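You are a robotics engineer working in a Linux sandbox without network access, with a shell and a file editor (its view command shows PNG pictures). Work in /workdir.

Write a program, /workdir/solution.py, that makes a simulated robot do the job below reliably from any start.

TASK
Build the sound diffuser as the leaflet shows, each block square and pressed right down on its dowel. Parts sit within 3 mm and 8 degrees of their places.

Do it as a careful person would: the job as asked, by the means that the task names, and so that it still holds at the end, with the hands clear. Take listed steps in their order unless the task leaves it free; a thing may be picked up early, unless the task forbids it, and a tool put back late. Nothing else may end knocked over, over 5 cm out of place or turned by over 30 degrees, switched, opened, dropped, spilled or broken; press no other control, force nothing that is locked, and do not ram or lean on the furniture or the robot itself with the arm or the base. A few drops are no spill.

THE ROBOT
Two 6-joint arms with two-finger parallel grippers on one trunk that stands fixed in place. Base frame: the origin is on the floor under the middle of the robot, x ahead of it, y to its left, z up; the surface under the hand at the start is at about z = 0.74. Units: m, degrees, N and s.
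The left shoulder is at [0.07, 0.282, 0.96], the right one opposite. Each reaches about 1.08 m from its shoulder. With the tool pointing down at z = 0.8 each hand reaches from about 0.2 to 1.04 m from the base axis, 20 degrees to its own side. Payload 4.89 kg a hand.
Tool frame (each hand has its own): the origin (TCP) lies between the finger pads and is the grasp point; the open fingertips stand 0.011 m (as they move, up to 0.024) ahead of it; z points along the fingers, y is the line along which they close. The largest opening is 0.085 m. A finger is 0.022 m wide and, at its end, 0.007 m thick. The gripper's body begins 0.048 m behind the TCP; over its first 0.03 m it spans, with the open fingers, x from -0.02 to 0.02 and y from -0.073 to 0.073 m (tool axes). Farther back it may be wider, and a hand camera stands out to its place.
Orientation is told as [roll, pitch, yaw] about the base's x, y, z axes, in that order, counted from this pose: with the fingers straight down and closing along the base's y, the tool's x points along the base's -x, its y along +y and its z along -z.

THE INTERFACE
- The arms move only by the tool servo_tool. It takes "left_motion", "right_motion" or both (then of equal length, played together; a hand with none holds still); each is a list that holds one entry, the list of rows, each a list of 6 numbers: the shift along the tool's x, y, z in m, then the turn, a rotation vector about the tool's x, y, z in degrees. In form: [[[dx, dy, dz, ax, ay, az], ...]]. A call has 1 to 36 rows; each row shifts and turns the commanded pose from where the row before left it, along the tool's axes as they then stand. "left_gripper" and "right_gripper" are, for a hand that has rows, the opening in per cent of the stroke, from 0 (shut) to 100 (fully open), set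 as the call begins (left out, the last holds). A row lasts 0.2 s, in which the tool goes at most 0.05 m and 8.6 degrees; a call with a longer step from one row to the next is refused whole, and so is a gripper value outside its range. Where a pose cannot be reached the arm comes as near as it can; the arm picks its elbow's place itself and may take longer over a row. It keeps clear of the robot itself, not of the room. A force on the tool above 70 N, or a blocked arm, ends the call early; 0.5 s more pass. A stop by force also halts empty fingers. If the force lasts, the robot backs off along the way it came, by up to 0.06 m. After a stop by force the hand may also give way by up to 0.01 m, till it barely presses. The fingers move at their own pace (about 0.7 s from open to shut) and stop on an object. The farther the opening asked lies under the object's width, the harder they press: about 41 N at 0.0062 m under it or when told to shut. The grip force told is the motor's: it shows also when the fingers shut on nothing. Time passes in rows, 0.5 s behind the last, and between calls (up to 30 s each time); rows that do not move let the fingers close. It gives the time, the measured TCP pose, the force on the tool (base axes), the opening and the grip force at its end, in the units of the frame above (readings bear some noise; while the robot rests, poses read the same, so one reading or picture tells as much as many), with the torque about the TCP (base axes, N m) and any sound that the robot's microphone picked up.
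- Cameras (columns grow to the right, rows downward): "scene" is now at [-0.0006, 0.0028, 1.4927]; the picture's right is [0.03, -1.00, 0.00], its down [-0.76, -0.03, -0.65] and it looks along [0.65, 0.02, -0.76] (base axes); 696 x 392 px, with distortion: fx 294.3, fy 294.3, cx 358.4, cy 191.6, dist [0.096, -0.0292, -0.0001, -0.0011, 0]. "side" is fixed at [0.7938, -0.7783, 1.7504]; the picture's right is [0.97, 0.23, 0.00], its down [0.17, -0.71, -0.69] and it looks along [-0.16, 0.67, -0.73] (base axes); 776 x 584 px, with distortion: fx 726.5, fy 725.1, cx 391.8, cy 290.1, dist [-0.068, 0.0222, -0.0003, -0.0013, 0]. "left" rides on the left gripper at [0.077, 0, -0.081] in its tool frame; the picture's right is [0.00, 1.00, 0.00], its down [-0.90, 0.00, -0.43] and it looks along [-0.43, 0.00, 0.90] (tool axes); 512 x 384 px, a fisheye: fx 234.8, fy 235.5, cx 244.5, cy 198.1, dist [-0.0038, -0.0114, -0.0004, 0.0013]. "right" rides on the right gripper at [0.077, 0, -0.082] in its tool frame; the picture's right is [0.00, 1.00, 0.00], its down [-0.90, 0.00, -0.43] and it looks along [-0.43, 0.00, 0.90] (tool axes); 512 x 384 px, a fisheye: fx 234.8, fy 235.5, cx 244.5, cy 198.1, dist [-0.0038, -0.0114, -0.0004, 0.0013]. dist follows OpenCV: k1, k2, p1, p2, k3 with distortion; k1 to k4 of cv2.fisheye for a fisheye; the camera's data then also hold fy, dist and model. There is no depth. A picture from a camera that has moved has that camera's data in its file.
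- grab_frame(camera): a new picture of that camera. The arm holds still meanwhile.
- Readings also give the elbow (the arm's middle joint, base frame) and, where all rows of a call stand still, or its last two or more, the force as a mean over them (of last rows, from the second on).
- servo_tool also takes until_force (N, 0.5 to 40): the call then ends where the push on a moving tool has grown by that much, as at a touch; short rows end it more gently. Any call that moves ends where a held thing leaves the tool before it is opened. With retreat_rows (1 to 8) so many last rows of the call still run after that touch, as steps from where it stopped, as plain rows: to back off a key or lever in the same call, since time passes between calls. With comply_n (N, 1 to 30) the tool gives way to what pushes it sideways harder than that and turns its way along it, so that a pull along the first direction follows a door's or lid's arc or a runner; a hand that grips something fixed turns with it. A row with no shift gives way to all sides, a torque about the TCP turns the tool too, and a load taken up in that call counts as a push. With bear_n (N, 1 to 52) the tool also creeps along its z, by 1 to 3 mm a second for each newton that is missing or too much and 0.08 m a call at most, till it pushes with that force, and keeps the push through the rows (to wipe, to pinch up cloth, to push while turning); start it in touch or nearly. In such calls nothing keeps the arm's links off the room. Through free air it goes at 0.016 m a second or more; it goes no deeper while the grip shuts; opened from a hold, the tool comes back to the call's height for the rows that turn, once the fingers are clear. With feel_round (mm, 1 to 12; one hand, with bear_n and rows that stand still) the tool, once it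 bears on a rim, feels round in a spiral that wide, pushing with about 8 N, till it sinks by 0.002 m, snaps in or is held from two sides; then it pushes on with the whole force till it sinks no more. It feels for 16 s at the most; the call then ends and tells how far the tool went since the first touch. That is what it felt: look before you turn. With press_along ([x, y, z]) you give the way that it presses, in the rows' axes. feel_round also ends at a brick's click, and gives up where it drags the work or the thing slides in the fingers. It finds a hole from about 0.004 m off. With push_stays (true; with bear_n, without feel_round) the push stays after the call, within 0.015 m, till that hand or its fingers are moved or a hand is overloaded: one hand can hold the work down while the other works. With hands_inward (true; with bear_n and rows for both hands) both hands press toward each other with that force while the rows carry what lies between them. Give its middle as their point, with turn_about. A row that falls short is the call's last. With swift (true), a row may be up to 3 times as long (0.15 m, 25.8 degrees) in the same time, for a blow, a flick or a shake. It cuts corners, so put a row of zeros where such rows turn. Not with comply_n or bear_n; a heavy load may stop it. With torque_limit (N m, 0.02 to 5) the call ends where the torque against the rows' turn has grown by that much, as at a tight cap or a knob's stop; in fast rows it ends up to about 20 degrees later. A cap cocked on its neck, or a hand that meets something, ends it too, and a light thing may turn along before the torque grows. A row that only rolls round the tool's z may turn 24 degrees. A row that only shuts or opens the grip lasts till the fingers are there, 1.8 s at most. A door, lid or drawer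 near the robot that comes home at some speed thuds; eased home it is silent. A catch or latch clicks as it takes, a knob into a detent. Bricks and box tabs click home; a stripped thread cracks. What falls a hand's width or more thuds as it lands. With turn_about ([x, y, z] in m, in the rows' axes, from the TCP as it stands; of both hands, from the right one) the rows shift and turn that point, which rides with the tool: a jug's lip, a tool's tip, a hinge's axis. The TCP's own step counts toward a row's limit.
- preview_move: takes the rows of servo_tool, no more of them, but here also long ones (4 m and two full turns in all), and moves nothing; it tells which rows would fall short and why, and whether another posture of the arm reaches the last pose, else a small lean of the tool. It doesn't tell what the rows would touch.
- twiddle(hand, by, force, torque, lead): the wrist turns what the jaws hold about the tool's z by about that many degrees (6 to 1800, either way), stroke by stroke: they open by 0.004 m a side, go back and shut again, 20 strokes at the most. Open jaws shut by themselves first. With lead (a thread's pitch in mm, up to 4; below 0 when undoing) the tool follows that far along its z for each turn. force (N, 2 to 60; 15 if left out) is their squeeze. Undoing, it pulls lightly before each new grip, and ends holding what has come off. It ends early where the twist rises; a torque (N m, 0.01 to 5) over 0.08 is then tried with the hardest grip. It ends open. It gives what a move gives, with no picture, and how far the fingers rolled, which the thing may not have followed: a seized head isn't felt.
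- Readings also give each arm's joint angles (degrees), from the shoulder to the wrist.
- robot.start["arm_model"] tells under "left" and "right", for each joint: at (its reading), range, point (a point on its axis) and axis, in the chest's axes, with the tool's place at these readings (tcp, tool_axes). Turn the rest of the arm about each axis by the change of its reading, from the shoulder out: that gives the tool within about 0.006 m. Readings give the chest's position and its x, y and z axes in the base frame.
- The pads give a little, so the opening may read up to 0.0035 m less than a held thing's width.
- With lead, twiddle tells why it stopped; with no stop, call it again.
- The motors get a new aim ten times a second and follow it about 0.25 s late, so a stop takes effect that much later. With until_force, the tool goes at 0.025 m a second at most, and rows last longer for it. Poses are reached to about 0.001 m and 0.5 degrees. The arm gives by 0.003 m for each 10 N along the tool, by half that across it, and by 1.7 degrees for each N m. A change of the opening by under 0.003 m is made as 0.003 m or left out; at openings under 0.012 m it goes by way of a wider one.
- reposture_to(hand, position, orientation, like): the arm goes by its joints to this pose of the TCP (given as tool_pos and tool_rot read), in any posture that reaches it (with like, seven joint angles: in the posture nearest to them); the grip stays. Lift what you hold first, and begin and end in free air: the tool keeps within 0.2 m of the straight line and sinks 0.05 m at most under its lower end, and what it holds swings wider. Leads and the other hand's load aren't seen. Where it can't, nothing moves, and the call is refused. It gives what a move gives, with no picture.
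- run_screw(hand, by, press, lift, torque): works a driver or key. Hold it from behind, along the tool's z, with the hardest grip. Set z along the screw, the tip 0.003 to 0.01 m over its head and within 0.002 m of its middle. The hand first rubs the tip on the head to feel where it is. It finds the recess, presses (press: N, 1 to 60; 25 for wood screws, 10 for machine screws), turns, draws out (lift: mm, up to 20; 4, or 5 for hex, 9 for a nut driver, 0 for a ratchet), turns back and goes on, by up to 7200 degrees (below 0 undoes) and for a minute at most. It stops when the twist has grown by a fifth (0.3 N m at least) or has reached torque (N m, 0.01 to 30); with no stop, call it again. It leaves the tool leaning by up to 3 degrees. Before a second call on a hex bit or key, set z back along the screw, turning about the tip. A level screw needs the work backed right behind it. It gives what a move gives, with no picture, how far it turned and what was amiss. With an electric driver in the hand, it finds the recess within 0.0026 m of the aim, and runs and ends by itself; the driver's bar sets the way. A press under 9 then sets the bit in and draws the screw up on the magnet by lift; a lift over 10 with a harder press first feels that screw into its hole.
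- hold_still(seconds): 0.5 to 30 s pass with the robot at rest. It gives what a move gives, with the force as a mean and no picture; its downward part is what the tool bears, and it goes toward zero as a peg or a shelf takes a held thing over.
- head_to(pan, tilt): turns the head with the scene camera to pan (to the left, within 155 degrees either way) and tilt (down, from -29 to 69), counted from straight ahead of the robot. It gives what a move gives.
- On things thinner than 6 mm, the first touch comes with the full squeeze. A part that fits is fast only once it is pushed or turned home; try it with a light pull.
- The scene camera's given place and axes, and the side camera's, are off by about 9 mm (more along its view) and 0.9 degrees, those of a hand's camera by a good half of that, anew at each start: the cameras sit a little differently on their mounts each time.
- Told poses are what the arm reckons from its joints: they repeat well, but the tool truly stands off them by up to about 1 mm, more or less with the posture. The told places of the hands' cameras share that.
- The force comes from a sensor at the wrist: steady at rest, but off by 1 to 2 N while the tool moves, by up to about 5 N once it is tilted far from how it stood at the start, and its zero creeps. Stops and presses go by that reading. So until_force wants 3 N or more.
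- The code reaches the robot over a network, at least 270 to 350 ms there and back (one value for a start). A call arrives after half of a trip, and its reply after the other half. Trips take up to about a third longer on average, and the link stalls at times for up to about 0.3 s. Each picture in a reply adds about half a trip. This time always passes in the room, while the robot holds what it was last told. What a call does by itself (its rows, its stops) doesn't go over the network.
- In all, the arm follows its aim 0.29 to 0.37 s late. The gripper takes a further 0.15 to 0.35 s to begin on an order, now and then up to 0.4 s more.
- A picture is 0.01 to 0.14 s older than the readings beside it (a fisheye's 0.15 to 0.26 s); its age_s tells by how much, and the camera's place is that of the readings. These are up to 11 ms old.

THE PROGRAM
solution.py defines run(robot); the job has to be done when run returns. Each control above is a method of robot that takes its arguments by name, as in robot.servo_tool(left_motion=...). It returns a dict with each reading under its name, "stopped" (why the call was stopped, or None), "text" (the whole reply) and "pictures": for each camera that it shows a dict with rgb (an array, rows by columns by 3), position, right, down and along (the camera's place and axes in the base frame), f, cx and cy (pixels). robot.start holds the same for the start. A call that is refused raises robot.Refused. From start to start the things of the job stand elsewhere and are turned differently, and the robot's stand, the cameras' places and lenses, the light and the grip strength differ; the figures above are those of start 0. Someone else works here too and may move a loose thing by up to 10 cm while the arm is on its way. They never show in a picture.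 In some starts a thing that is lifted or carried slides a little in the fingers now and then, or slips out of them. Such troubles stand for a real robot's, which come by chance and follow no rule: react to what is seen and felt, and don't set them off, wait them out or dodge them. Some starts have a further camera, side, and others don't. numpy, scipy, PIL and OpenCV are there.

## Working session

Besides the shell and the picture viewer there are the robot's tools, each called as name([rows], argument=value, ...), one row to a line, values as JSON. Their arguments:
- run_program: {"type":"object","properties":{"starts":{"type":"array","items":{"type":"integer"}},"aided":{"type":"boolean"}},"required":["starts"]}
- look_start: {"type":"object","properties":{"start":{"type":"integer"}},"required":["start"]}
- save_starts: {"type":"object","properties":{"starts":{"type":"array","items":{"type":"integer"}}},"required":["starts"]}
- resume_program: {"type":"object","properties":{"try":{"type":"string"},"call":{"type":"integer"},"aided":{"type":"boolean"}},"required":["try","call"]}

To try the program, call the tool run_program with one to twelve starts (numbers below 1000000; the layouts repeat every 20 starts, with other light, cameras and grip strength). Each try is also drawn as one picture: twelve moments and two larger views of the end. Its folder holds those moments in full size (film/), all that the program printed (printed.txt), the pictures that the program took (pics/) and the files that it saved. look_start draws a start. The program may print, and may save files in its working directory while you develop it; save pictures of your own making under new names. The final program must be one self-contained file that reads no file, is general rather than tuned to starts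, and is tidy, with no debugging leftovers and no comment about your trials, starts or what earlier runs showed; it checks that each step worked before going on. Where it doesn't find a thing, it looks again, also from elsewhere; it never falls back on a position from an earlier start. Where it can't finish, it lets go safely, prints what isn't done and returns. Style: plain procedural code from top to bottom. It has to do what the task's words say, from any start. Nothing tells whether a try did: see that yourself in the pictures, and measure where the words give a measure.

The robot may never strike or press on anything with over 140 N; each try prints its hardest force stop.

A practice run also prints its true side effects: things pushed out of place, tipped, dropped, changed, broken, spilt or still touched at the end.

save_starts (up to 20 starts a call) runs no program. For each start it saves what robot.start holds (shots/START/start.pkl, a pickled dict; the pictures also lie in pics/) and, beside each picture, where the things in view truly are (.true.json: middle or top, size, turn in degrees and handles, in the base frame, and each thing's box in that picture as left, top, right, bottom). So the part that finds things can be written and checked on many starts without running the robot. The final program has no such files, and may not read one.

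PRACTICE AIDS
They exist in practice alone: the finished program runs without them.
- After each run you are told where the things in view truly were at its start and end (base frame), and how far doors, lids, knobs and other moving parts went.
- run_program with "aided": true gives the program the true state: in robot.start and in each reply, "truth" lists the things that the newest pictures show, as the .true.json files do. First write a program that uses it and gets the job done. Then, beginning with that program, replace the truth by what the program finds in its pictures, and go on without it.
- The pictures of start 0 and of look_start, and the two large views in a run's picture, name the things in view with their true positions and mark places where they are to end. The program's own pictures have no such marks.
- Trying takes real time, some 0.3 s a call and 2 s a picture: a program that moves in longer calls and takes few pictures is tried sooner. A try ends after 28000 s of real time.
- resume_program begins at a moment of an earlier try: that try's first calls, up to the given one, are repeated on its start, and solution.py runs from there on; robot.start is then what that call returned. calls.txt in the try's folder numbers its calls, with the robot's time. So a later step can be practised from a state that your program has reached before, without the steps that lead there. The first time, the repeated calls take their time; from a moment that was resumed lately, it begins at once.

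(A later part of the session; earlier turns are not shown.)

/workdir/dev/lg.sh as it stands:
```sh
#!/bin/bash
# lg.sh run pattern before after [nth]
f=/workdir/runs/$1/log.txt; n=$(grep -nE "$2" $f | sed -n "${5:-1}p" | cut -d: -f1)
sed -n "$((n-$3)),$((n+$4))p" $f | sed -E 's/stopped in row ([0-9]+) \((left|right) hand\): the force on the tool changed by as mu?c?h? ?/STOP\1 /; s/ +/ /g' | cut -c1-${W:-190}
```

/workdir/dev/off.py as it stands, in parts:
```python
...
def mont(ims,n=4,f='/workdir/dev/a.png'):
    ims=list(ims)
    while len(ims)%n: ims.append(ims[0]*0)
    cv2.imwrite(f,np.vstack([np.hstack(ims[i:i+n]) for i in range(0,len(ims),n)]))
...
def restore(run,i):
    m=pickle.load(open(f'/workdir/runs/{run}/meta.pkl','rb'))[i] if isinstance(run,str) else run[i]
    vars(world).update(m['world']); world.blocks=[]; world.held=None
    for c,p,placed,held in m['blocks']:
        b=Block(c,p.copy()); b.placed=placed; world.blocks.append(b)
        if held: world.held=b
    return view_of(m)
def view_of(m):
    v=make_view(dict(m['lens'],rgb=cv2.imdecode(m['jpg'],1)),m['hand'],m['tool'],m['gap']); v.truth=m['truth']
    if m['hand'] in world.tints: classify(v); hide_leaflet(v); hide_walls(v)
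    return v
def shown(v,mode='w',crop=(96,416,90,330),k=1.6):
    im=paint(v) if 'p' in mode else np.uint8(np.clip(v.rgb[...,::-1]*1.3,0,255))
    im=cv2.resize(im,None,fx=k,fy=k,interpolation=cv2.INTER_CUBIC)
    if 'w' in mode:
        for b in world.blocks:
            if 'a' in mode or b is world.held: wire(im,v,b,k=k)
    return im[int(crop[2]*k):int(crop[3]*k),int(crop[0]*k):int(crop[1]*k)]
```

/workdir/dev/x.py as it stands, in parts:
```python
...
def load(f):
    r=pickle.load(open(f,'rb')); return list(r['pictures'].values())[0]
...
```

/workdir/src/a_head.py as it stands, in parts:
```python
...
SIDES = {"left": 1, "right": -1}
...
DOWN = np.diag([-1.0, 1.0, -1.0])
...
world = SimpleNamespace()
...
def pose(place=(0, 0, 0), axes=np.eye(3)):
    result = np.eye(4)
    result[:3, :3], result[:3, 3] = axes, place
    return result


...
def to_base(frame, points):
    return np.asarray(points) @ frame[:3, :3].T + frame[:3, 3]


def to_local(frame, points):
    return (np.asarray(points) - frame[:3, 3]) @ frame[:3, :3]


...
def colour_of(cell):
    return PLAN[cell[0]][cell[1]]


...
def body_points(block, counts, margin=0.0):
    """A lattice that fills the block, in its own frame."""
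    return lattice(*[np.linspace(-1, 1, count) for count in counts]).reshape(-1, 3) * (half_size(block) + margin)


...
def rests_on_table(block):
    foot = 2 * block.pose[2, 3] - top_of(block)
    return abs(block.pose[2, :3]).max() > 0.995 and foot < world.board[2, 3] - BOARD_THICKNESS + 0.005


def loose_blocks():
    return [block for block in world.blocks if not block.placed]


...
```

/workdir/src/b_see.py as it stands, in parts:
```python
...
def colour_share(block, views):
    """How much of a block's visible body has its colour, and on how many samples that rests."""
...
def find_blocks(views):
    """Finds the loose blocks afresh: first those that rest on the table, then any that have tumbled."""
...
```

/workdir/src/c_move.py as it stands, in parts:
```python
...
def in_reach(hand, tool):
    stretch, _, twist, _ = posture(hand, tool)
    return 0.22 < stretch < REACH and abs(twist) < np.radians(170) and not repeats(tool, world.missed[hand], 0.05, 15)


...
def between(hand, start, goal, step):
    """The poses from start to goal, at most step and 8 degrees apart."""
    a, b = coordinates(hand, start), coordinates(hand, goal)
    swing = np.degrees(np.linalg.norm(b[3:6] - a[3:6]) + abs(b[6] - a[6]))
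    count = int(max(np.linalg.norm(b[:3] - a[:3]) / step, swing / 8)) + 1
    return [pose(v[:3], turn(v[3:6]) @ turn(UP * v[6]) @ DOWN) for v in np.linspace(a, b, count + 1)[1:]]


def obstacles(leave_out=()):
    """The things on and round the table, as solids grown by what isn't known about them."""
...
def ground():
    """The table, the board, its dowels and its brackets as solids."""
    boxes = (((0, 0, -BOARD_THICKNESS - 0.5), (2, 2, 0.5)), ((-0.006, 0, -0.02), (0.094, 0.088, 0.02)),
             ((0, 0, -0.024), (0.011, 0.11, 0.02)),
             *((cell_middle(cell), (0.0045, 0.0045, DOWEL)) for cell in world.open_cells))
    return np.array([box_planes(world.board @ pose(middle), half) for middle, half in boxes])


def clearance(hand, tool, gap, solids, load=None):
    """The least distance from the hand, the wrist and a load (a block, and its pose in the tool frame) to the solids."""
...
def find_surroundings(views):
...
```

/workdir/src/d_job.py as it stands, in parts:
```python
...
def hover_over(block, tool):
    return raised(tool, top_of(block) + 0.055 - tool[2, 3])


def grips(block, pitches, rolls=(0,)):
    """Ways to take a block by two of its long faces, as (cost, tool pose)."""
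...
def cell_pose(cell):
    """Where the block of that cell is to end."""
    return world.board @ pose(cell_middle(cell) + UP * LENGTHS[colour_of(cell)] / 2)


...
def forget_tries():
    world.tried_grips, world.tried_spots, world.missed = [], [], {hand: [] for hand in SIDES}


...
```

```bash
cd /workdir; W=200 dev/lg.sh 011_start12 "fell short" 17 2; echo; W=200 dev/lg.sh 011_start12 "fingers met" 22 2;  echo; W=200 dev/lg.sh 011_start12 "fingers met" 9 0 5; sed -n 1968,2060p runs/011_start12/log.txt | grep -E "PICK|SETB|FILL|SETD|BLOCKS|err"
```

```text
 grey [705.8 -88.4 792.8] up1.00 h0 1.88 err [-0.2 -0.4 0.8] (yaw -81.0 tilt 0) 
 grey [854.7 209.6 760.7] up-0.07 h0 1.75 err [ 94.7 -70.4 -31.3] (yaw -59.0 tilt 0)
PICK left grey [760. 280. 792.3] up1.00 [-0. -0.1 30.7] 0.06
 822 r 12 [ 420.1 -419.9 1049.4] [ 0. -0.2 -0.1] F [0. 0.7 0.4] g85.1 t1955/1838
 823 l 14 {'ipper': 71} [759.5 277.8 899.9] [ 0.2 -0.1 30.5] F [0.8 0.8 0.7] g60.0 t1959/1841
 824 pic 204 left
 scene [(1.0, 'g', 64)]
 fit 0.94 share 1.00 moved [ 0.5 0.4 -0. ] [ 0. -0.1 -0.3] err [-0.7 -0. 0.4] (yaw -59.0 tilt 0)
 825 l 3 [758.9 280.1 885.9] [ 0.2 0. 31. ] F [0.8 0.7 0.8] g60.0 t1962/1843
 826 l 3 [759.8 279.9 876.2] [ 0.2 -0.1 31. ] F [0.9 1.2 1. ] g60.0 t1963/1845
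 lined [ 0.6 -0. ] corr [0.8 1.9]
 827 l 7 {'force': 5} [760. 279.7 849.1] [ 0.2 0. 31. ] F [0.6 0.8 1. ] g60.0 t1966/1847
 828 l 1 {'ipper': 0} [760.1 279.7 849.3] [ 0.2 -0.1 31. ] F [0.6 1.1 1.2] g38.4 t1968/1849
 829 l 4 [760.2 279.6 900.1] [ 0.2 -0.1 31. ] F [ 0.5 0.9 -0.7] g38.4 t1970/1851
INSERT (0, 1)
 830 l 9 [679.9 156.8 975. ] [ 0.4 -0.8 -0.3] F [ 7. 3.4 31.8] g38.4 t1973/1855
 831 l 2 [680.8 156.7 974.1] [ 0.5 -1.3 -0.4] F [ 8.7 2.4 28.3] g38.4 t1974/1857
SETBACK the arm fell short
SETDOWN foot
 832 l 12 [416.4 -11.6 883. ] [ 0.2 0.3 -0.2] F [1. 0.9 0.3] g38.9 t1978/1862

 866 pic 217 left
 867 l 7 {'ipper': 100} [657.2 39. 970.9] [30. 0. 0.] F [0. 0.9 0.4] g85.1 t2062/1954
 868 pic 218 left
 869 l 17 {'ipper': 100} [657.8 99.3 995.7] [ 0.1 -15. 90.1] F [0.6 0.8 0.1] g85.1 t2068/1959
 870 pic 219 left
 871 l 29 {'ipper': 100} [658. 231. 995.2] [ -0.1 -14.8 -90.2] F [1. 0.1 0.8] g85.1 t2075/1965
 872 pic 220 left
SUR 15 [380. 496.] [ 139.7 -123. -12. ]
BLOCKS 15 
 grey [396.3 -9.4 758.9] up0.00 h-1 1.86 err [-0.7 -0.4 -0.1] (yaw -90.0 tilt 90) 
 grey [690.4 -23.6 792.6] up1.00 h0 1.80 err [-0.6 -0.6 0.6] (yaw -83.0 tilt 0) 
 grey [705.7 -88.7 792.8] up1.00 h0 1.89 err [-0.3 -0.7 0.8] (yaw -81.0 tilt 0) 
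 grey [657.3 165.2 839.7] up0.39 h0 1.89 err [-0.7 -0.8 -0.3] (yaw -92.0 tilt 67)
PICK left grey [657.3 165.2 839.7] up0.39 [-34.9 0. -2. ] 0.06
 873 l 17 {'ipper': 71} [628.2 184.2 940. ] [-34.9 0. -2. ] F [1.4 1. 1.5] g60.5 t2099/1999
 874 pic 221 left
 scene [(1.0, 'g', 40)]
 fit 0.82 share 1.00 moved [-0.1 0.2 -0.2] [-0. 0. 0.1] err [-0.5 -0.6 -0.2] (yaw -92.0 tilt 67)
 875 l 3 [628.2 184.1 925.6] [-34.9 0. -2. ] F [1.1 0.7 1.2] g60.5 t2101/2001
 876 l 3 [629.1 184.5 915.8] [-34.9 0. -2. ] F [0.7 0.6 1.4] g60.5 t2103/2003
 lined [0.6 0.4] corr [ 0.5 -0.4]
 877 l 12 {'force': 5} [629.3 184.4 900.5] [-34.8 0. -2.1] F [1.9 0.9 1.7] g60.5 STOP6 t2105/2005
SETBACK the fingers met something on the way down
 878 l 1 {'ipper': 71} [629.1 184.5 900.5] [-34.9 0. -2. ] F [1.7 0.9 1.8] g60.5 t2106/2007
 879 l 4 [629.3 184.5 941.7] [-34.9 0. -2. ] F [1.2 1.1 0.5] g60.5 t2108/2008

 1034 l 36 {'ipper': 71} [634.4 181.1 992.7] [ 33.1 -10.3 172.2] F [1.1 1.7 1. ] g60.5 t2555/2464
 1035 l 3 {'ipper': 71} [635. 181.5 938.1] [ 33.2 -10.3 172. ] F [0.7 1.1 1.3] g60.5 t2557/2465
 1036 pic 287 left
 scene [(1.0, 'g', 64)]
 fit 0.86 share 1.00 moved [-0.3 0.3 0.3] [ 0. -0.1 0.2] err [-0. -0.9 -0.3] (yaw -91.0 tilt 67)
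 1037 l 3 [633.2 181.1 923.5] [ 33.2 -10.3 172. ] F [1. 1.3 0.9] g60.5 t2559/2468
 1038 l 3 [634. 181.1 913.9] [ 33.2 -10.3 172. ] F [1. 0.7 1. ] g60.5 t2561/2469
 lined [0.2 0.2] corr [-0.3 -0.5]
 1039 l 12 {'force': 5} [634.2 181.4 896.7] [ 33. -10.3 172. ] F [1.9 1.5 1.9] g60.5 STOP6 t2563/2470
SETBACK the fingers met something on the way down
PICK left grey [664.2 163.4 837.1] up0.39  [-23.1  10.1  -7.4] 0.06
    fit 0.95 share 1.00 moved [ 0.   0.6 -0.3] [-0.1  0.1  0.3] err [0.3 0.1 0.2] (yaw -91.0 tilt 67)
SETDOWN side
SETBACK a block slipped out of the fingers
BLOCKS 15 
    grey [396.5  -9.4 758.8] up0.00 h0 1.89 err [-0.5 -0.4 -0.2] (yaw -90.0 tilt 90) 
    grey [690.3 -23.3 792.8] up1.00 h0 1.83 err [-0.7 -0.3  0.8] (yaw -83.0 tilt 0) 
    grey [705.9 -88.4 792.9] up1.00 h0 1.89 err [-0.1 -0.4  0.9] (yaw -81.0 tilt 0) 
    grey [ 378.7 -145.7  758.1] up-0.00 h0 1.76 err [-0.3 -0.7 -0.9] (yaw -169.0 tilt 90)
PICK left grey [690.3 -23.3 792.8] up1.00  [-0.1 -0.1  7.2] 0.05
    fit 0.97 share 1.00 moved [0.5 0.5 0. ] [-0.  -0.  -0.7] err [-1.2  0.1  0.8] (yaw -83.0 tilt 0)
    HOLD True [ 0.2  0.1 56.2] [  0.1   0.2 -57.3] err [-1.1  0.1  0.1] (yaw -91.0 tilt 0)
FILLED (0, 1)
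PICK left grey [705.9 -88.4 792.9] up1.00  [-0.2 -0.1  8.8] 0.06
    fit 0.94 share 1.00 moved [ 0.5 -0.1 -0. ] [ 0.  -0.1  0.8] err [-0.6 -0.6  0.9] (yaw -81.0 tilt 0)
    HOLD True [-0.3  0.  54.9] [  0.5   0.3 -57.3] err [-1.   0.3  0.4] (yaw -90.0 tilt 1)
FILLED (0, 3)
PICK left grey [ 378.7 -145.7  758.1] up-0.00  [  0.1   0.  -79.3] 0.06
```

```bash
cd /workdir; ls runs/011_start14 | head; ls runs/011_start14/film | tail -4; grep -nE "BLOCKS" -A3 runs/011_start14/log.txt | tail -12; grep -E "^SUR|^CAL" runs/011_start14/log.txt | tail -3; cat dev/off.py
```

```text
calls.txt
film
film.png
log.txt
meta.pkl
pics
printed.txt
solution.py
08_1406s.png
09_1920s.png
10_2363s.png
11_2842s.png
1812-SETBACK no block can be taken
1813-  1199 r 11  [ 421.5 -421.7 1047.7] [ 0.2 -0.2  0.1] F [1.8 1.  0.8] g85.2   t2750/2680
--
1835:BLOCKS 15 
1836-    grey [788.3  96.6 758.4] up-0.00 h-1 1.78 err [ 0.3  0.6 -0.6] (yaw 4.0 tilt 90)
1837-SETBACK no block can be taken
1838-  1220 r 11  [ 419.5 -419.7 1050.4] [0.  0.2 0. ] F [1.6 1.2 0.5] g85.2   t2797/2724
--
1859:BLOCKS 15 
1860-    grey [788.4  96.4 758. ] up0.00 h-1 1.76 err [ 0.4  0.4 -1. ] (yaw 4.0 tilt 90)
1861-SETBACK no block can be taken
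1862-  1240 r 11  [ 419.6 -419.  1050.2] [0.  0.3 0. ] F [1.9 0.7 0.8] g85.2   t2842/2767
SUR 9 [380. 496.] [155. -21. -12.]
SUR 9 [380. 496.] [154.9 -22.  -12. ]
SUR 9 [380. 496.] [154.9 -22.  -12. ]
import sys,pickle,time,numpy as np,cv2,glob
np.set_printoptions(precision=2,suppress=True,linewidth=200)
exec(open('/workdir/src/a_head.py').read()+open('/workdir/src/b_see.py').read())
def truth_blocks(truth):
    out=[]
    for t in truth:
        c=t['name'].split()[0]
        if c in NAMES: out.append(Block(NAMES.index(c),pose(t['centre'],euler(0,90 if t['tilt']>45 else 0,t['yaw']))))
    return out
def compare(b,tb):
    t=min([t for t in tb if t.colour==b.colour],key=lambda t:np.linalg.norm(t.pose[:3,3]-b.pose[:3,3]))
    d=(b.pose[:3,3]-t.pose[:3,3])*1000
    ax=b.pose[:3,2]@t.pose[:3,2]
    M=abs(t.pose[:3,:3].T@b.pose[:3,:3]); ang=np.degrees(np.arccos(min(1,M.max(1).min())))
    return d,ang,ax
def paint(view):
    col=np.array([[0,220,255],[0,80,255],[160,160,0],[255,0,255],[0,0,0],[60,60,60]],np.uint8)
    im=view.rgb[...,::-1].astype(np.uint8).copy(); m=view.labels!=BARE
    im[m]=im[m]//2+col[view.labels[m]]//2
    return im
def wire(im,view,b,col=(0,255,0),k=1):
    h=half_size(b)
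    for a,f,s in product(range(3),(-1,1),(-1,1)):
        P=np.array([np.roll([t,f,s],a) for t in np.linspace(-1,1,6)])*h
        cv2.polylines(im,[np.int32(((project(view,to_base(b.pose,P))+.5)*k-.5)*16)],False,col,1,cv2.LINE_AA,4)
def mont(ims,n=4,f='/workdir/dev/a.png'):
    ims=list(ims)
    while len(ims)%n: ims.append(ims[0]*0)
    cv2.imwrite(f,np.vstack([np.hstack(ims[i:i+n]) for i in range(0,len(ims),n)]))
import json
def layout(s):
    out=[]
    for f in glob.glob(f'/workdir/shots/{s%20}/pics/*.true.json'):
        for t in json.load(open(f))['things']:
            if not any(t['name']==o['name'] and t['centre']==o['centre'] for o in out): out.append(t)
    return out
def load003(s):
    sh=pickle.load(open(f'runs/003_start{s}/shots.pkl','rb'))
    world.board,world.mounts=pickle.load(open(f'dev/cal{s}.pkl','rb')); world.tints={}; world.blocks=[]; world.held=None
    V=[]
    for d in sh[:-1]:
        v=make_view(d,d['cam'],pose(*d['tool']),d['gap']); v.name=d['name']; V.append(v)
    for h in SIDES: learn_table_tint([v for v in V if v.hand==h])
    for v in V: classify(v)
    return V
def restore(run,i):
    m=pickle.load(open(f'/workdir/runs/{run}/meta.pkl','rb'))[i] if isinstance(run,str) else run[i]
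    vars(world).update(m['world']); world.blocks=[]; world.held=None
    for c,p,placed,held in m['blocks']:
        b=Block(c,p.copy()); b.placed=placed; world.blocks.append(b)
        if held: world.held=b
    return view_of(m)
def view_of(m):
    v=make_view(dict(m['lens'],rgb=cv2.imdecode(m['jpg'],1)),m['hand'],m['tool'],m['gap']); v.truth=m['truth']
    if m['hand'] in world.tints: classify(v); hide_leaflet(v); hide_walls(v)
    return v
def shown(v,mode='w',crop=(96,416,90,330),k=1.6):
    im=paint(v) if 'p' in mode else np.uint8(np.clip(v.rgb[...,::-1]*1.3,0,255))
    im=cv2.resize(im,None,fx=k,fy=k,interpolation=cv2.INTER_CUBIC)
    if 'w' in mode:
        for b in world.blocks:
            if 'a' in mode or b is world.held: wire(im,v,b,k=k)
    return im[int(crop[2]*k):int(crop[3]*k),int(crop[0]*k):int(crop[1]*k)]
```

View /workdir/runs/011_start14/film/11_2842s.png

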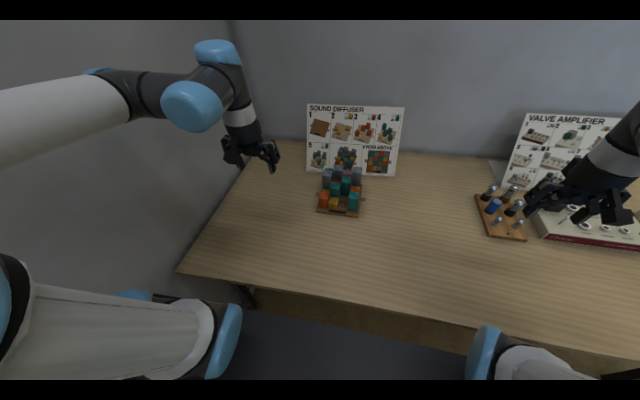

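```bash
cd /workdir; export OMP_NUM_THREADS=1; cat dev/t3.py; cat > dev/t10.py <<'E'
exec(open('/workdir/dev/off.py').read())
exec(open('/workdir/src/c_move.py').read()+open('/workdir/src/d_job.py').read())
v=restore('011_start14',-1)
cells=[c for colour in range(4) for c in product(range(4),range(4)) if colour_of(c)==colour]
world.open_cells=[c for c in cells if not any(b.placed and np.linalg.norm((b.pose-cell_pose(c))[:2,3])<.01 for b in world.blocks)]
forget_tries()
b=loose_blocks()[0]
print(world.open_cells, to_local(world.board,b.pose[:3,3]), world.board[:3,3], to_local(world.leaflet,to_base(b.pose,body_points(b,(2,2,2)))))
res=[]
for hand in SIDES:
  for cost,tool in grips(b,range(-60,61,6),(0,-10,10,-20,20)):
    res.append((min(clearance(hand,at,0.05,obstacles([b])) for at in [tool]+between(hand,tool,hover_over(b,tool),0.015)),clearance(hand,tool,0.05,obstacles([b])),hand,in_reach(hand,tool),clearance(hand,tool,.038,ground()),Rotation.from_matrix(tool[:3,:3]@DOWN).as_euler('xyz',degrees=True),tool[:3,3]))
for r in sorted(res,key=lambda r:-r[0])[:8]: print(r)
for r in sorted(res,key=lambda r:-r[1])[:8]: print(r)
E
python dev/t10.py
```

```text
# offline planner with an ideal robot
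exec(open('/workdir/dev/off.py').read()); exec(open('/workdir/src/c_move.py').read()+open('/workdir/src/d_job.py').read())
rng=np.random.default_rng(int(sys.argv[2]) if len(sys.argv)>2 else 0)
def tr(h,goal,gap):
    try: route(h,cur[h],goal,gap)
    except Setback: out.append('NOROUTE')
    cur[h]=goal
def pick(h,b,tool,gap):
    world.tried_grips.append(tool); tr(h,hover_over(b,tool),gap); world.held,world.seat=b,seated(b,tool)
    out.append(('R' if h=='right' else '')+NAMES[b.colour][0]+('n' if gap<.055 else '')+('*' if b.colour!=PLAN[world.open_cells[0][0]][world.open_cells[0][1]] else '')); return True
def set_down(h,aim):
    b=world.held; tool=plan_rest(h,b,world.seat,aim); tr(h,raised(tool,.035),.038); b.pose=tool@world.seat; b.staged=True; world.held=None
    world.tried_spots.append(b.pose[:3,3]); cur[h]=hover_over(b,tool); out[-1]+='>'+aim[0]
def insert(c):
    b=world.held; home,room=plan_insert(b,world.seat,c,obstacles([b])); tool=home@np.linalg.inv(world.seat)
    tr('left',raised(tool,LENGTHS[b.colour]),.038); world.held=None; fill(b,c)
    out[-1]+=('T' if tool[0,0]>-.5 else '')+('(%.0f)'%(room*1000) if room<.003 else '')+'.'
def find_hole(b):
    b.spots[rng.integers(2)].append((7,.5))
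for s in map(int,sys.argv[1].split(',')):
    st=pickle.load(open(f'shots/{s}/start.pkl','rb')); world.mounts={h:np.zeros(6) for h in SIDES}; forget_tries()
    world.reading=st; sp=[spot_board(make_view(st['pictures']['scene']))]+[spot_board(make_view(st['pictures'][h],h,tool_pose(h))) for h in SIDES]; b=np.median([x[1][:3,3] for x in sp],axis=0)
    world.board=pose([0.617+0.05*round((b[0]-.617)/.05),0.09+0.05*round((b[1]-.09)/.05),.752]); world.walls=np.array([.376,.496]); world.held=None
    L=layout(s); world.blocks=truth_blocks(L); lf=[t for t in L if 'diffuser leaflet' in t['name']]
    world.leaflet=pose([*lf[0]['centre'][:2],.74],euler(yaw=lf[0]['yaw']+90))@pose([-LEAFLET_DEPTH/2,0,0]) if lf else world.board@pose([.15,-.02,-.012])
    t0=time.time(); out=[]
    world.open_cells=[c for k in range(4) for c in product(range(4),range(4)) if PLAN[c[0]][c[1]]==k]
    cur={'left':pose(to_base(world.board,(-.2,.22,.3)),DOWN),'right':pose((.42,-.42,1.05),DOWN)}
    for it in range(60):
        if not world.open_cells: break
        try: advance(world.open_cells[0])
        except Setback as e: out.append('!!'+str(e)); break
    print(s,len(world.open_cells),'%.0fs'%(time.time()-t0),' '.join(out),flush=True)
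[(3, 2)] [0.12 0.01 0.01] [0.67 0.09 0.75] [[-0.05  0.08  0.04]
 [-0.05 -0.02  0.04]
 [-0.01  0.08  0.04]
 [-0.01 -0.02  0.04]
 [-0.05  0.08  0.  ]
 [-0.05 -0.02  0.  ]
 [-0.01  0.08  0.  ]
 [-0.01 -0.02  0.  ]]
(np.float64(-0.0060454961047567875), np.float64(-0.0060454961047567875), 'left', True, np.float64(0.012626246171237272), array([ -0.  ,   0.  , -86.13]), array([0.79, 0.06, 0.78]))
(np.float64(-0.0060454961047567875), np.float64(-0.0060454961047567875), 'left', True, np.float64(0.012626246171237272), array([ 0.  ,  0.  , 93.87]), array([0.79, 0.06, 0.78]))
(np.float64(-0.0060454961047567875), np.float64(-0.0060454961047567875), 'right', True, np.float64(0.012626246171237272), array([ -0.  ,   0.  , -86.13]), array([0.79, 0.06, 0.78]))
(np.float64(-0.0060454961047567875), np.float64(-0.0060454961047567875), 'right', True, np.float64(0.012626246171237272), array([ 0.  ,  0.  , 93.87]), array([0.79, 0.06, 0.78]))
(np.float64(-0.006624423669334512), np.float64(-0.006624423669334512), 'left', True, np.float64(0.015163678656662353), array([-10.  ,   0.  , -86.13]), array([0.79, 0.06, 0.78]))
(np.float64(-0.006624423669334512), np.float64(-0.006624423669334512), 'left', True, np.float64(0.015163678656662353), array([10.  , -0.  , 93.87]), array([0.79, 0.06, 0.78]))
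(np.float64(-0.006624423669334512), np.float64(-0.006624423669334512), 'right', np.False_, np.float64(0.015163678656662353), array([-10.  ,   0.  , -86.13]), array([0.79, 0.06, 0.78]))
(np.float64(-0.006624423669334512), np.float64(-0.006624423669334512), 'right', np.False_, np.float64(0.015163678656662353), array([10.  , -0.  , 93.87]), array([0.79, 0.06, 0.78]))
(np.float64(-0.0060454961047567875), np.float64(-0.0060454961047567875), 'left', True, np.float64(0.012626246171237272), array([ -0.  ,   0.  , -86.13]), array([0.79, 0.06, 0.78]))
(np.float64(-0.0060454961047567875), np.float64(-0.0060454961047567875), 'left', True, np.float64(0.012626246171237272), array([ 0.  ,  0.  , 93.87]), array([0.79, 0.06, 0.78]))
(np.float64(-0.0060454961047567875), np.float64(-0.0060454961047567875), 'right', True, np.float64(0.012626246171237272), array([ -0.  ,   0.  , -86.13]), array([0.79, 0.06, 0.78]))
(np.float64(-0.0060454961047567875), np.float64(-0.0060454961047567875), 'right', True, np.float64(0.012626246171237272), array([ 0.  ,  0.  , 93.87]), array([0.79, 0.06, 0.78]))
(np.float64(-0.006624423669334512), np.float64(-0.006624423669334512), 'left', True, np.float64(0.015163678656662353), array([-10.  ,   0.  , -86.13]), array([0.79, 0.06, 0.78]))
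(np.float64(-0.006624423669334512), np.float64(-0.006624423669334512), 'left', True, np.float64(0.015163678656662353), array([10.  , -0.  , 93.87]), array([0.79, 0.06, 0.78]))
(np.float64(-0.006624423669334512), np.float64(-0.006624423669334512), 'right', np.False_, np.float64(0.015163678656662353), array([-10.  ,   0.  , -86.13]), array([0.79, 0.06, 0.78]))
(np.float64(-0.006624423669334512), np.float64(-0.006624423669334512), 'right', np.False_, np.float64(0.015163678656662353), array([10.  , -0.  , 93.87]), array([0.79, 0.06, 0.78]))
```

```bash
cd /workdir; for r in runs/00[6-9]* runs/010*; do n=$(grep -c "SETBACK a block slipped" $r/log.txt 2>/dev/null); echo -n "$(basename $r):$n "; done; echo; for r in runs/00[6-9]* runs/010*; do grep -h -B3 "SETBACK a block slipped" $r/log.txt | grep -vE "^--|SETBACK" | cut -c1-120 | tail -30; done | head -60
```

```text
006_start1:0 007_start0:0 007_start13:0 007_start15:0 007_start5:0 008_start0:0 008_start13:0 008_start15:0 008_start5:0 009_start0:0 009_start13:0 009_start15:0 009_start5:0 010_start10:0 010_start2:0 010_start3:1 010_start4:0 010_start6:0 010_start7:1 010_start8:8 010_start9:3 
  226 r 4  [ 896.5 -131.2  832.8] [ 0.1  0.  36. ] F [ 0.  -0.3 -1.7] g38.3   t497/518
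SETDOWN side
  227 r 14  [516.6  91.1 804.5] [ 0.  -0.1 90. ] F [-0.2 -0.4 -0.5] g0.0 stopped in row 14 (right hand): the held thing 
SETDOWN foot
  454 l 16  [430.   57.  958.7] [-0.1  0.3  0. ] F [ 0.   0.5 -0.3] g5.9 stopped in row 11 (left hand): the held thing l
  57 l 4  [498.9  -2.1 824.6] [  0.1   0.2 -56.6] F [ 0.7 -1.1 -0.5] g38.4   t137/162
INSERT (2, 0)
  58 l 10  [647.8 149.9 816.1] [-0.1  0.1  0.1] F [ 0.6 -0.5  0.7] g19.2 stopped in row 10 (left hand): the held thing l
  191 l 9 {'force': 5} [ 640.2 -198.1  773.4] [   0.1   -0.3 -105.3] F [-0.1 -0.9  0.6] g60.4   t456/488
  192 l 1 {'ipper': 0} [ 640.2 -198.1  773.5] [   0.1   -0.3 -105.2] F [ 0.1 -0.9  0.8] g38.4   t458/490
  193 l 4  [ 640.1 -198.   832.9] [   0.1   -0.3 -105.2] F [ 0.3 -1.   0.1] g0.0 stopped in row 4 (left hand): the held 
  222 l 4  [ 641.3 -197.5  832.5] [  0.4  12.2 -98.4] F [ 0.2  0.3 -0.5] g38.4   t528/562
SETDOWN side
  223 l 11  [418.1  34.9 807.4] [  0.4  12.3 -89.6] F [ 0.1 -0.6  0.2] g0.0 stopped in row 10 (left hand): the held thin
  354 l 4  [765.2 333.7 834. ] [ -0.3  12.  146.5] F [-0.4 -1.3 -1.5] g38.4   t832/878
SETDOWN side
  355 l 36  [415.8  38.9 913.2] [  0.4  12.  -90. ] F [-0.3  0.   0.7] g0.0 stopped in row 36 (left hand): the held thin
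  538 l 4  [655.6 378.6 901.2] [ 0.1 -0.2  3.3] F [-0.8 -0.6 -1.1] g38.4   t1271/1353
INSERT (0, 1)
  539 l 12  [678.9 289.6 986.6] [ 0.4 -0.4  1.8] F [-1.4 -0.3  0.5] g2.5 stopped in row 6 (left hand): the held thing le
  597 l 4  [ 734.6 -140.3  900.9] [ -0.4 -12.   -6.5] F [-1.2 -1.5 -0.6] g38.8   t1404/1490
SETDOWN foot
  598 l 15  [417.8  43.3 873.4] [  0.4 -12.2 -90.4] F [-1.2 -2.1  0.7] g0.0 stopped in row 15 (left hand): the held thin
  666 l 7 {'force': 5} [364.5  40.1 849.3] [0. 0. 0.] F [-1.3 -0.7  0.1] g60.4   t1570/1659
  667 l 1 {'ipper': 0} [364.5  40.  849.4] [0. 0. 0.] F [-0.9 -0.3  0.3] g38.4   t1573/1662
  668 l 4  [365.   40.1 900.9] [0. 0. 0.] F [-0.4 -1.2 -0.4] g0.0 stopped in row 4 (left hand): the held thing left the 
  694 l 9 {'force': 5} [364.9 120.9 774.9] [ -0.1   0.2 -90.4] F [-0.8 -1.1 -0.2] g60.4   t1632/1727
  695 l 1 {'ipper': 0} [364.9 120.8 774.9] [ -0.1   0.2 -90.3] F [-1.3 -0.9 -0.1] g38.4   t1634/1730
  696 l 4  [364.7 121.1 833.9] [ -0.2   0.  -90.3] F [-0.9 -1.1 -0.8] g8.0 stopped in row 4 (left hand): the held thing 
  278 l 4  [682.5 425.5 834.3] [  0.1  11.9 -33.4] F [ 0.   0.3 -0.9] g38.3   t616/648
SETDOWN side
  279 l 17  [493.8 213.7 858.6] [  0.5  10.6 -64.1] F [0.9 0.2 0.2] g20.5 stopped in row 9 (left hand): the held thing l
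  306 l 9 {'force': 5} [544.7 276.4 773.9] [  0.    0.  -64.9] F [-0.7  0.2  1. ] g60.4   t680/716
  307 l 1 {'ipper': 0} [544.7 276.4 774. ] [  0.    0.  -64.9] F [-0.6  0.3  0.7] g38.3   t682/717
  308 l 4  [544.4 276.5 833.4] [  0.1  -0.1 -64.9] F [-0.1  0.3 -1.3] g0.0 stopped in row 4 (left hand): the held thing 
  365 l 4  [317.4  40.3 874.9] [-0.1 -0.2  0.1] F [ 0.2  0.4 -0.7] g38.3   t804/838
INSERT (3, 3)
  366 l 11  [499.3  32.  935.4] [ 0.  -0.2  0.1] F [-0.2  0.5  1. ] g7.9 stopped in row 8 (left hand): the held thing le
```

```bash
cd /workdir; export OMP_NUM_THREADS=1; sed -n 1278,1318p runs/011_start12/log.txt | grep -E "pic|SUR|BLOCKS|grey|DROP" | cut -c1-150; cat dev/t7.py | head -40
```

```text
DROP 2 grey [676.7 157.1 859.4]
  803 pic 195 left
  805 pic 196 left
  807 pic 197 left
  809 pic 198 left
  811 pic 199 left
  815 pic 200 right
  817 pic 201 right
  819 pic 202 right
  821 pic 203 right
SUR 9 [380. 496.] [ 139.9 -124.   -12. ]
BLOCKS 15 
    grey [760.  280.  792.3] up1.00 h0 1.84 err [-0.  -0.   0.3] (yaw -59.0 tilt 0) 
    grey [690.2 -23.3 792.9] up1.00 h0 1.82 err [-0.8 -0.3  0.9] (yaw -83.0 tilt 0) 
    grey [705.8 -88.4 792.8] up1.00 h0 1.88 err [-0.2 -0.4  0.8] (yaw -81.0 tilt 0) 
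    grey [854.7 209.6 760.7] up-0.07 h0 1.75 err [ 94.7 -70.4 -31.3] (yaw -59.0 tilt 0)
SUR 9 [380. 496.] [ 139.9 -124.   -12. ]
BLOCKS 15 
    grey [760.  280.  792.3] up1.00 h0 1.84 err [-0.  -0.   0.3] (yaw -59.0 tilt 0) 
    grey [690.2 -23.3 792.9] up1.00 h0 1.82 err [-0.8 -0.3  0.9] (yaw -83.0 tilt 0) 
    grey [705.8 -88.4 792.8] up1.00 h0 1.88 err [-0.2 -0.4  0.8] (yaw -81.0 tilt 0) 
    grey [854.7 209.6 760.7] up-0.07 h0 1.75 err [ 94.7 -70.4 -31.3] (yaw -59.0 tilt 0)
PICK left grey [760.  280.  792.3] up1.00  [-0.  -0.1 30.7] 0.06
exec(open('/workdir/dev/off.py').read()); exec(open('/workdir/src/c_move.py').read()+open('/workdir/src/d_job.py').read())
run=sys.argv[1]; M=pickle.load(open(f'runs/{run}/meta.pkl','rb')); restore(M,16); world.blocks=[]; world.held=None
V=[view_of(m) for m in M[:16]]; t=time.time(); find_surroundings(V); find_blocks(V); print(time.time()-t,len(world.blocks),min(b.mark for b in world.blocks))
for b in list(world.blocks)[::2]:
    world.blocks.remove(b); t=time.time(); n=find_tumbled(b.colour,V); world.blocks.append(b)
    print(NAMES[b.colour],'%.2f %.2f'%(b.mark,n.mark),(n.pose-b.pose)[:3,3]*1000,np.degrees(np.arccos(np.minimum(1,abs(n.pose[:3,:3].T@b.pose[:3,:3]).max(1)))),'%.2f'%(n.pose[:3,2]@b.pose[:3,2]),'%.1fs'%(time.time()-t))
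```

```bash
cd /workdir; export OMP_NUM_THREADS=1; sed -n 1305,1312p runs/011_start12/log.txt | cut -c1-150; cat > dev/t11.py <<'E'
exec(open('/workdir/dev/off.py').read()); exec(open('/workdir/src/c_move.py').read()+open('/workdir/src/d_job.py').read())
M=pickle.load(open(f'runs/011_start12/meta.pkl','rb')); restore(M,203); world.held=None; forget_tries()
cells=[c for colour in range(4) for c in product(range(4),range(4)) if colour_of(c)==colour]
world.open_cells=[c for c in cells if not any(b.placed and np.linalg.norm((b.pose-cell_pose(c))[:2,3])<.01 for b in world.blocks)]
V=[view_of(m) for m in M[195:204]]; find_surroundings(V); find_blocks(V)
for b in loose_blocks(): print(b.pose[:3,3],b.mark,rests_on_table(b),[colour_share(b,[v]) for v in V])
print(world.board[:3,3],world.leaflet[:3,3])
mont([shown(v,'wa',(0,512,0,384),1) for v in V[:6]],3)
E
python dev/t11.py
```

```text
  821 pic 203 right
SUR 9 [380. 496.] [ 139.9 -124.   -12. ]
BLOCKS 15 
    grey [760.  280.  792.3] up1.00 h0 1.84 err [-0.  -0.   0.3] (yaw -59.0 tilt 0) 
    grey [690.2 -23.3 792.9] up1.00 h0 1.82 err [-0.8 -0.3  0.9] (yaw -83.0 tilt 0) 
    grey [705.8 -88.4 792.8] up1.00 h0 1.88 err [-0.2 -0.4  0.8] (yaw -81.0 tilt 0) 
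    grey [854.7 209.6 760.7] up-0.07 h0 1.75 err [ 94.7 -70.4 -31.3] (yaw -59.0 tilt 0)
SUR 9 [380. 496.] [ 139.9 -124.   -12. ]
[0.76 0.28 0.79] 1.8369113879317962 True [(np.float64(1.0), np.int64(62)), (np.float64(1.0), np.int64(57)), (np.float64(1.0), np.int64(63)), (np.float64(0.9833333333333333), np.int64(60)), (np.float64(0.0), np.int64(0)), (np.float64(1.0), np.int64(32)), (np.float64(1.0), np.int64(54)), (np.float64(0.0), np.int64(0)), (np.float64(1.0), np.int64(15))]
[ 0.69 -0.02  0.79] 1.8221923665154165 True [(np.float64(0.9375), np.int64(64)), (np.float64(0.9333333333333333), np.int64(45)), (np.float64(0.0), np.int64(0)), (np.float64(0.8620689655172413), np.int64(29)), (np.float64(0.9444444444444444), np.int64(36)), (np.float64(0.9107142857142857), np.int64(56)), (np.float64(1.0), np.int64(60)), (np.float64(0.95), np.int64(60)), (np.float64(1.0), np.int64(33))]
[ 0.71 -0.09  0.79] 1.8836445366528354 True [(np.float64(0.9767441860465116), np.int64(43)), (np.float64(0.75), np.int64(12)), (np.float64(0.0), np.int64(0)), (np.float64(0.9444444444444444), np.int64(18)), (np.float64(0.8235294117647058), np.int64(17)), (np.float64(0.9375), np.int64(32)), (np.float64(1.0), np.int64(64)), (np.float64(0.9807692307692307), np.int64(52)), (np.float64(1.0), np.int64(26))]
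[0.85 0.21 0.76] 1.75 False [(np.float64(0.0), np.int64(0)), (np.float64(1.0), np.int64(3)), (np.float64(0.0), np.int64(0)), (np.float64(1.0), np.int64(3)), (np.float64(0.0), np.int64(0)), (np.float64(0.0), np.int64(0)), (np.float64(0.0), np.int64(0)), (np.float64(0.0), np.int64(0)), (np.float64(0.0), np.int64(0))]
[0.62 0.14 0.75] [0.76 0.02 0.74]
```

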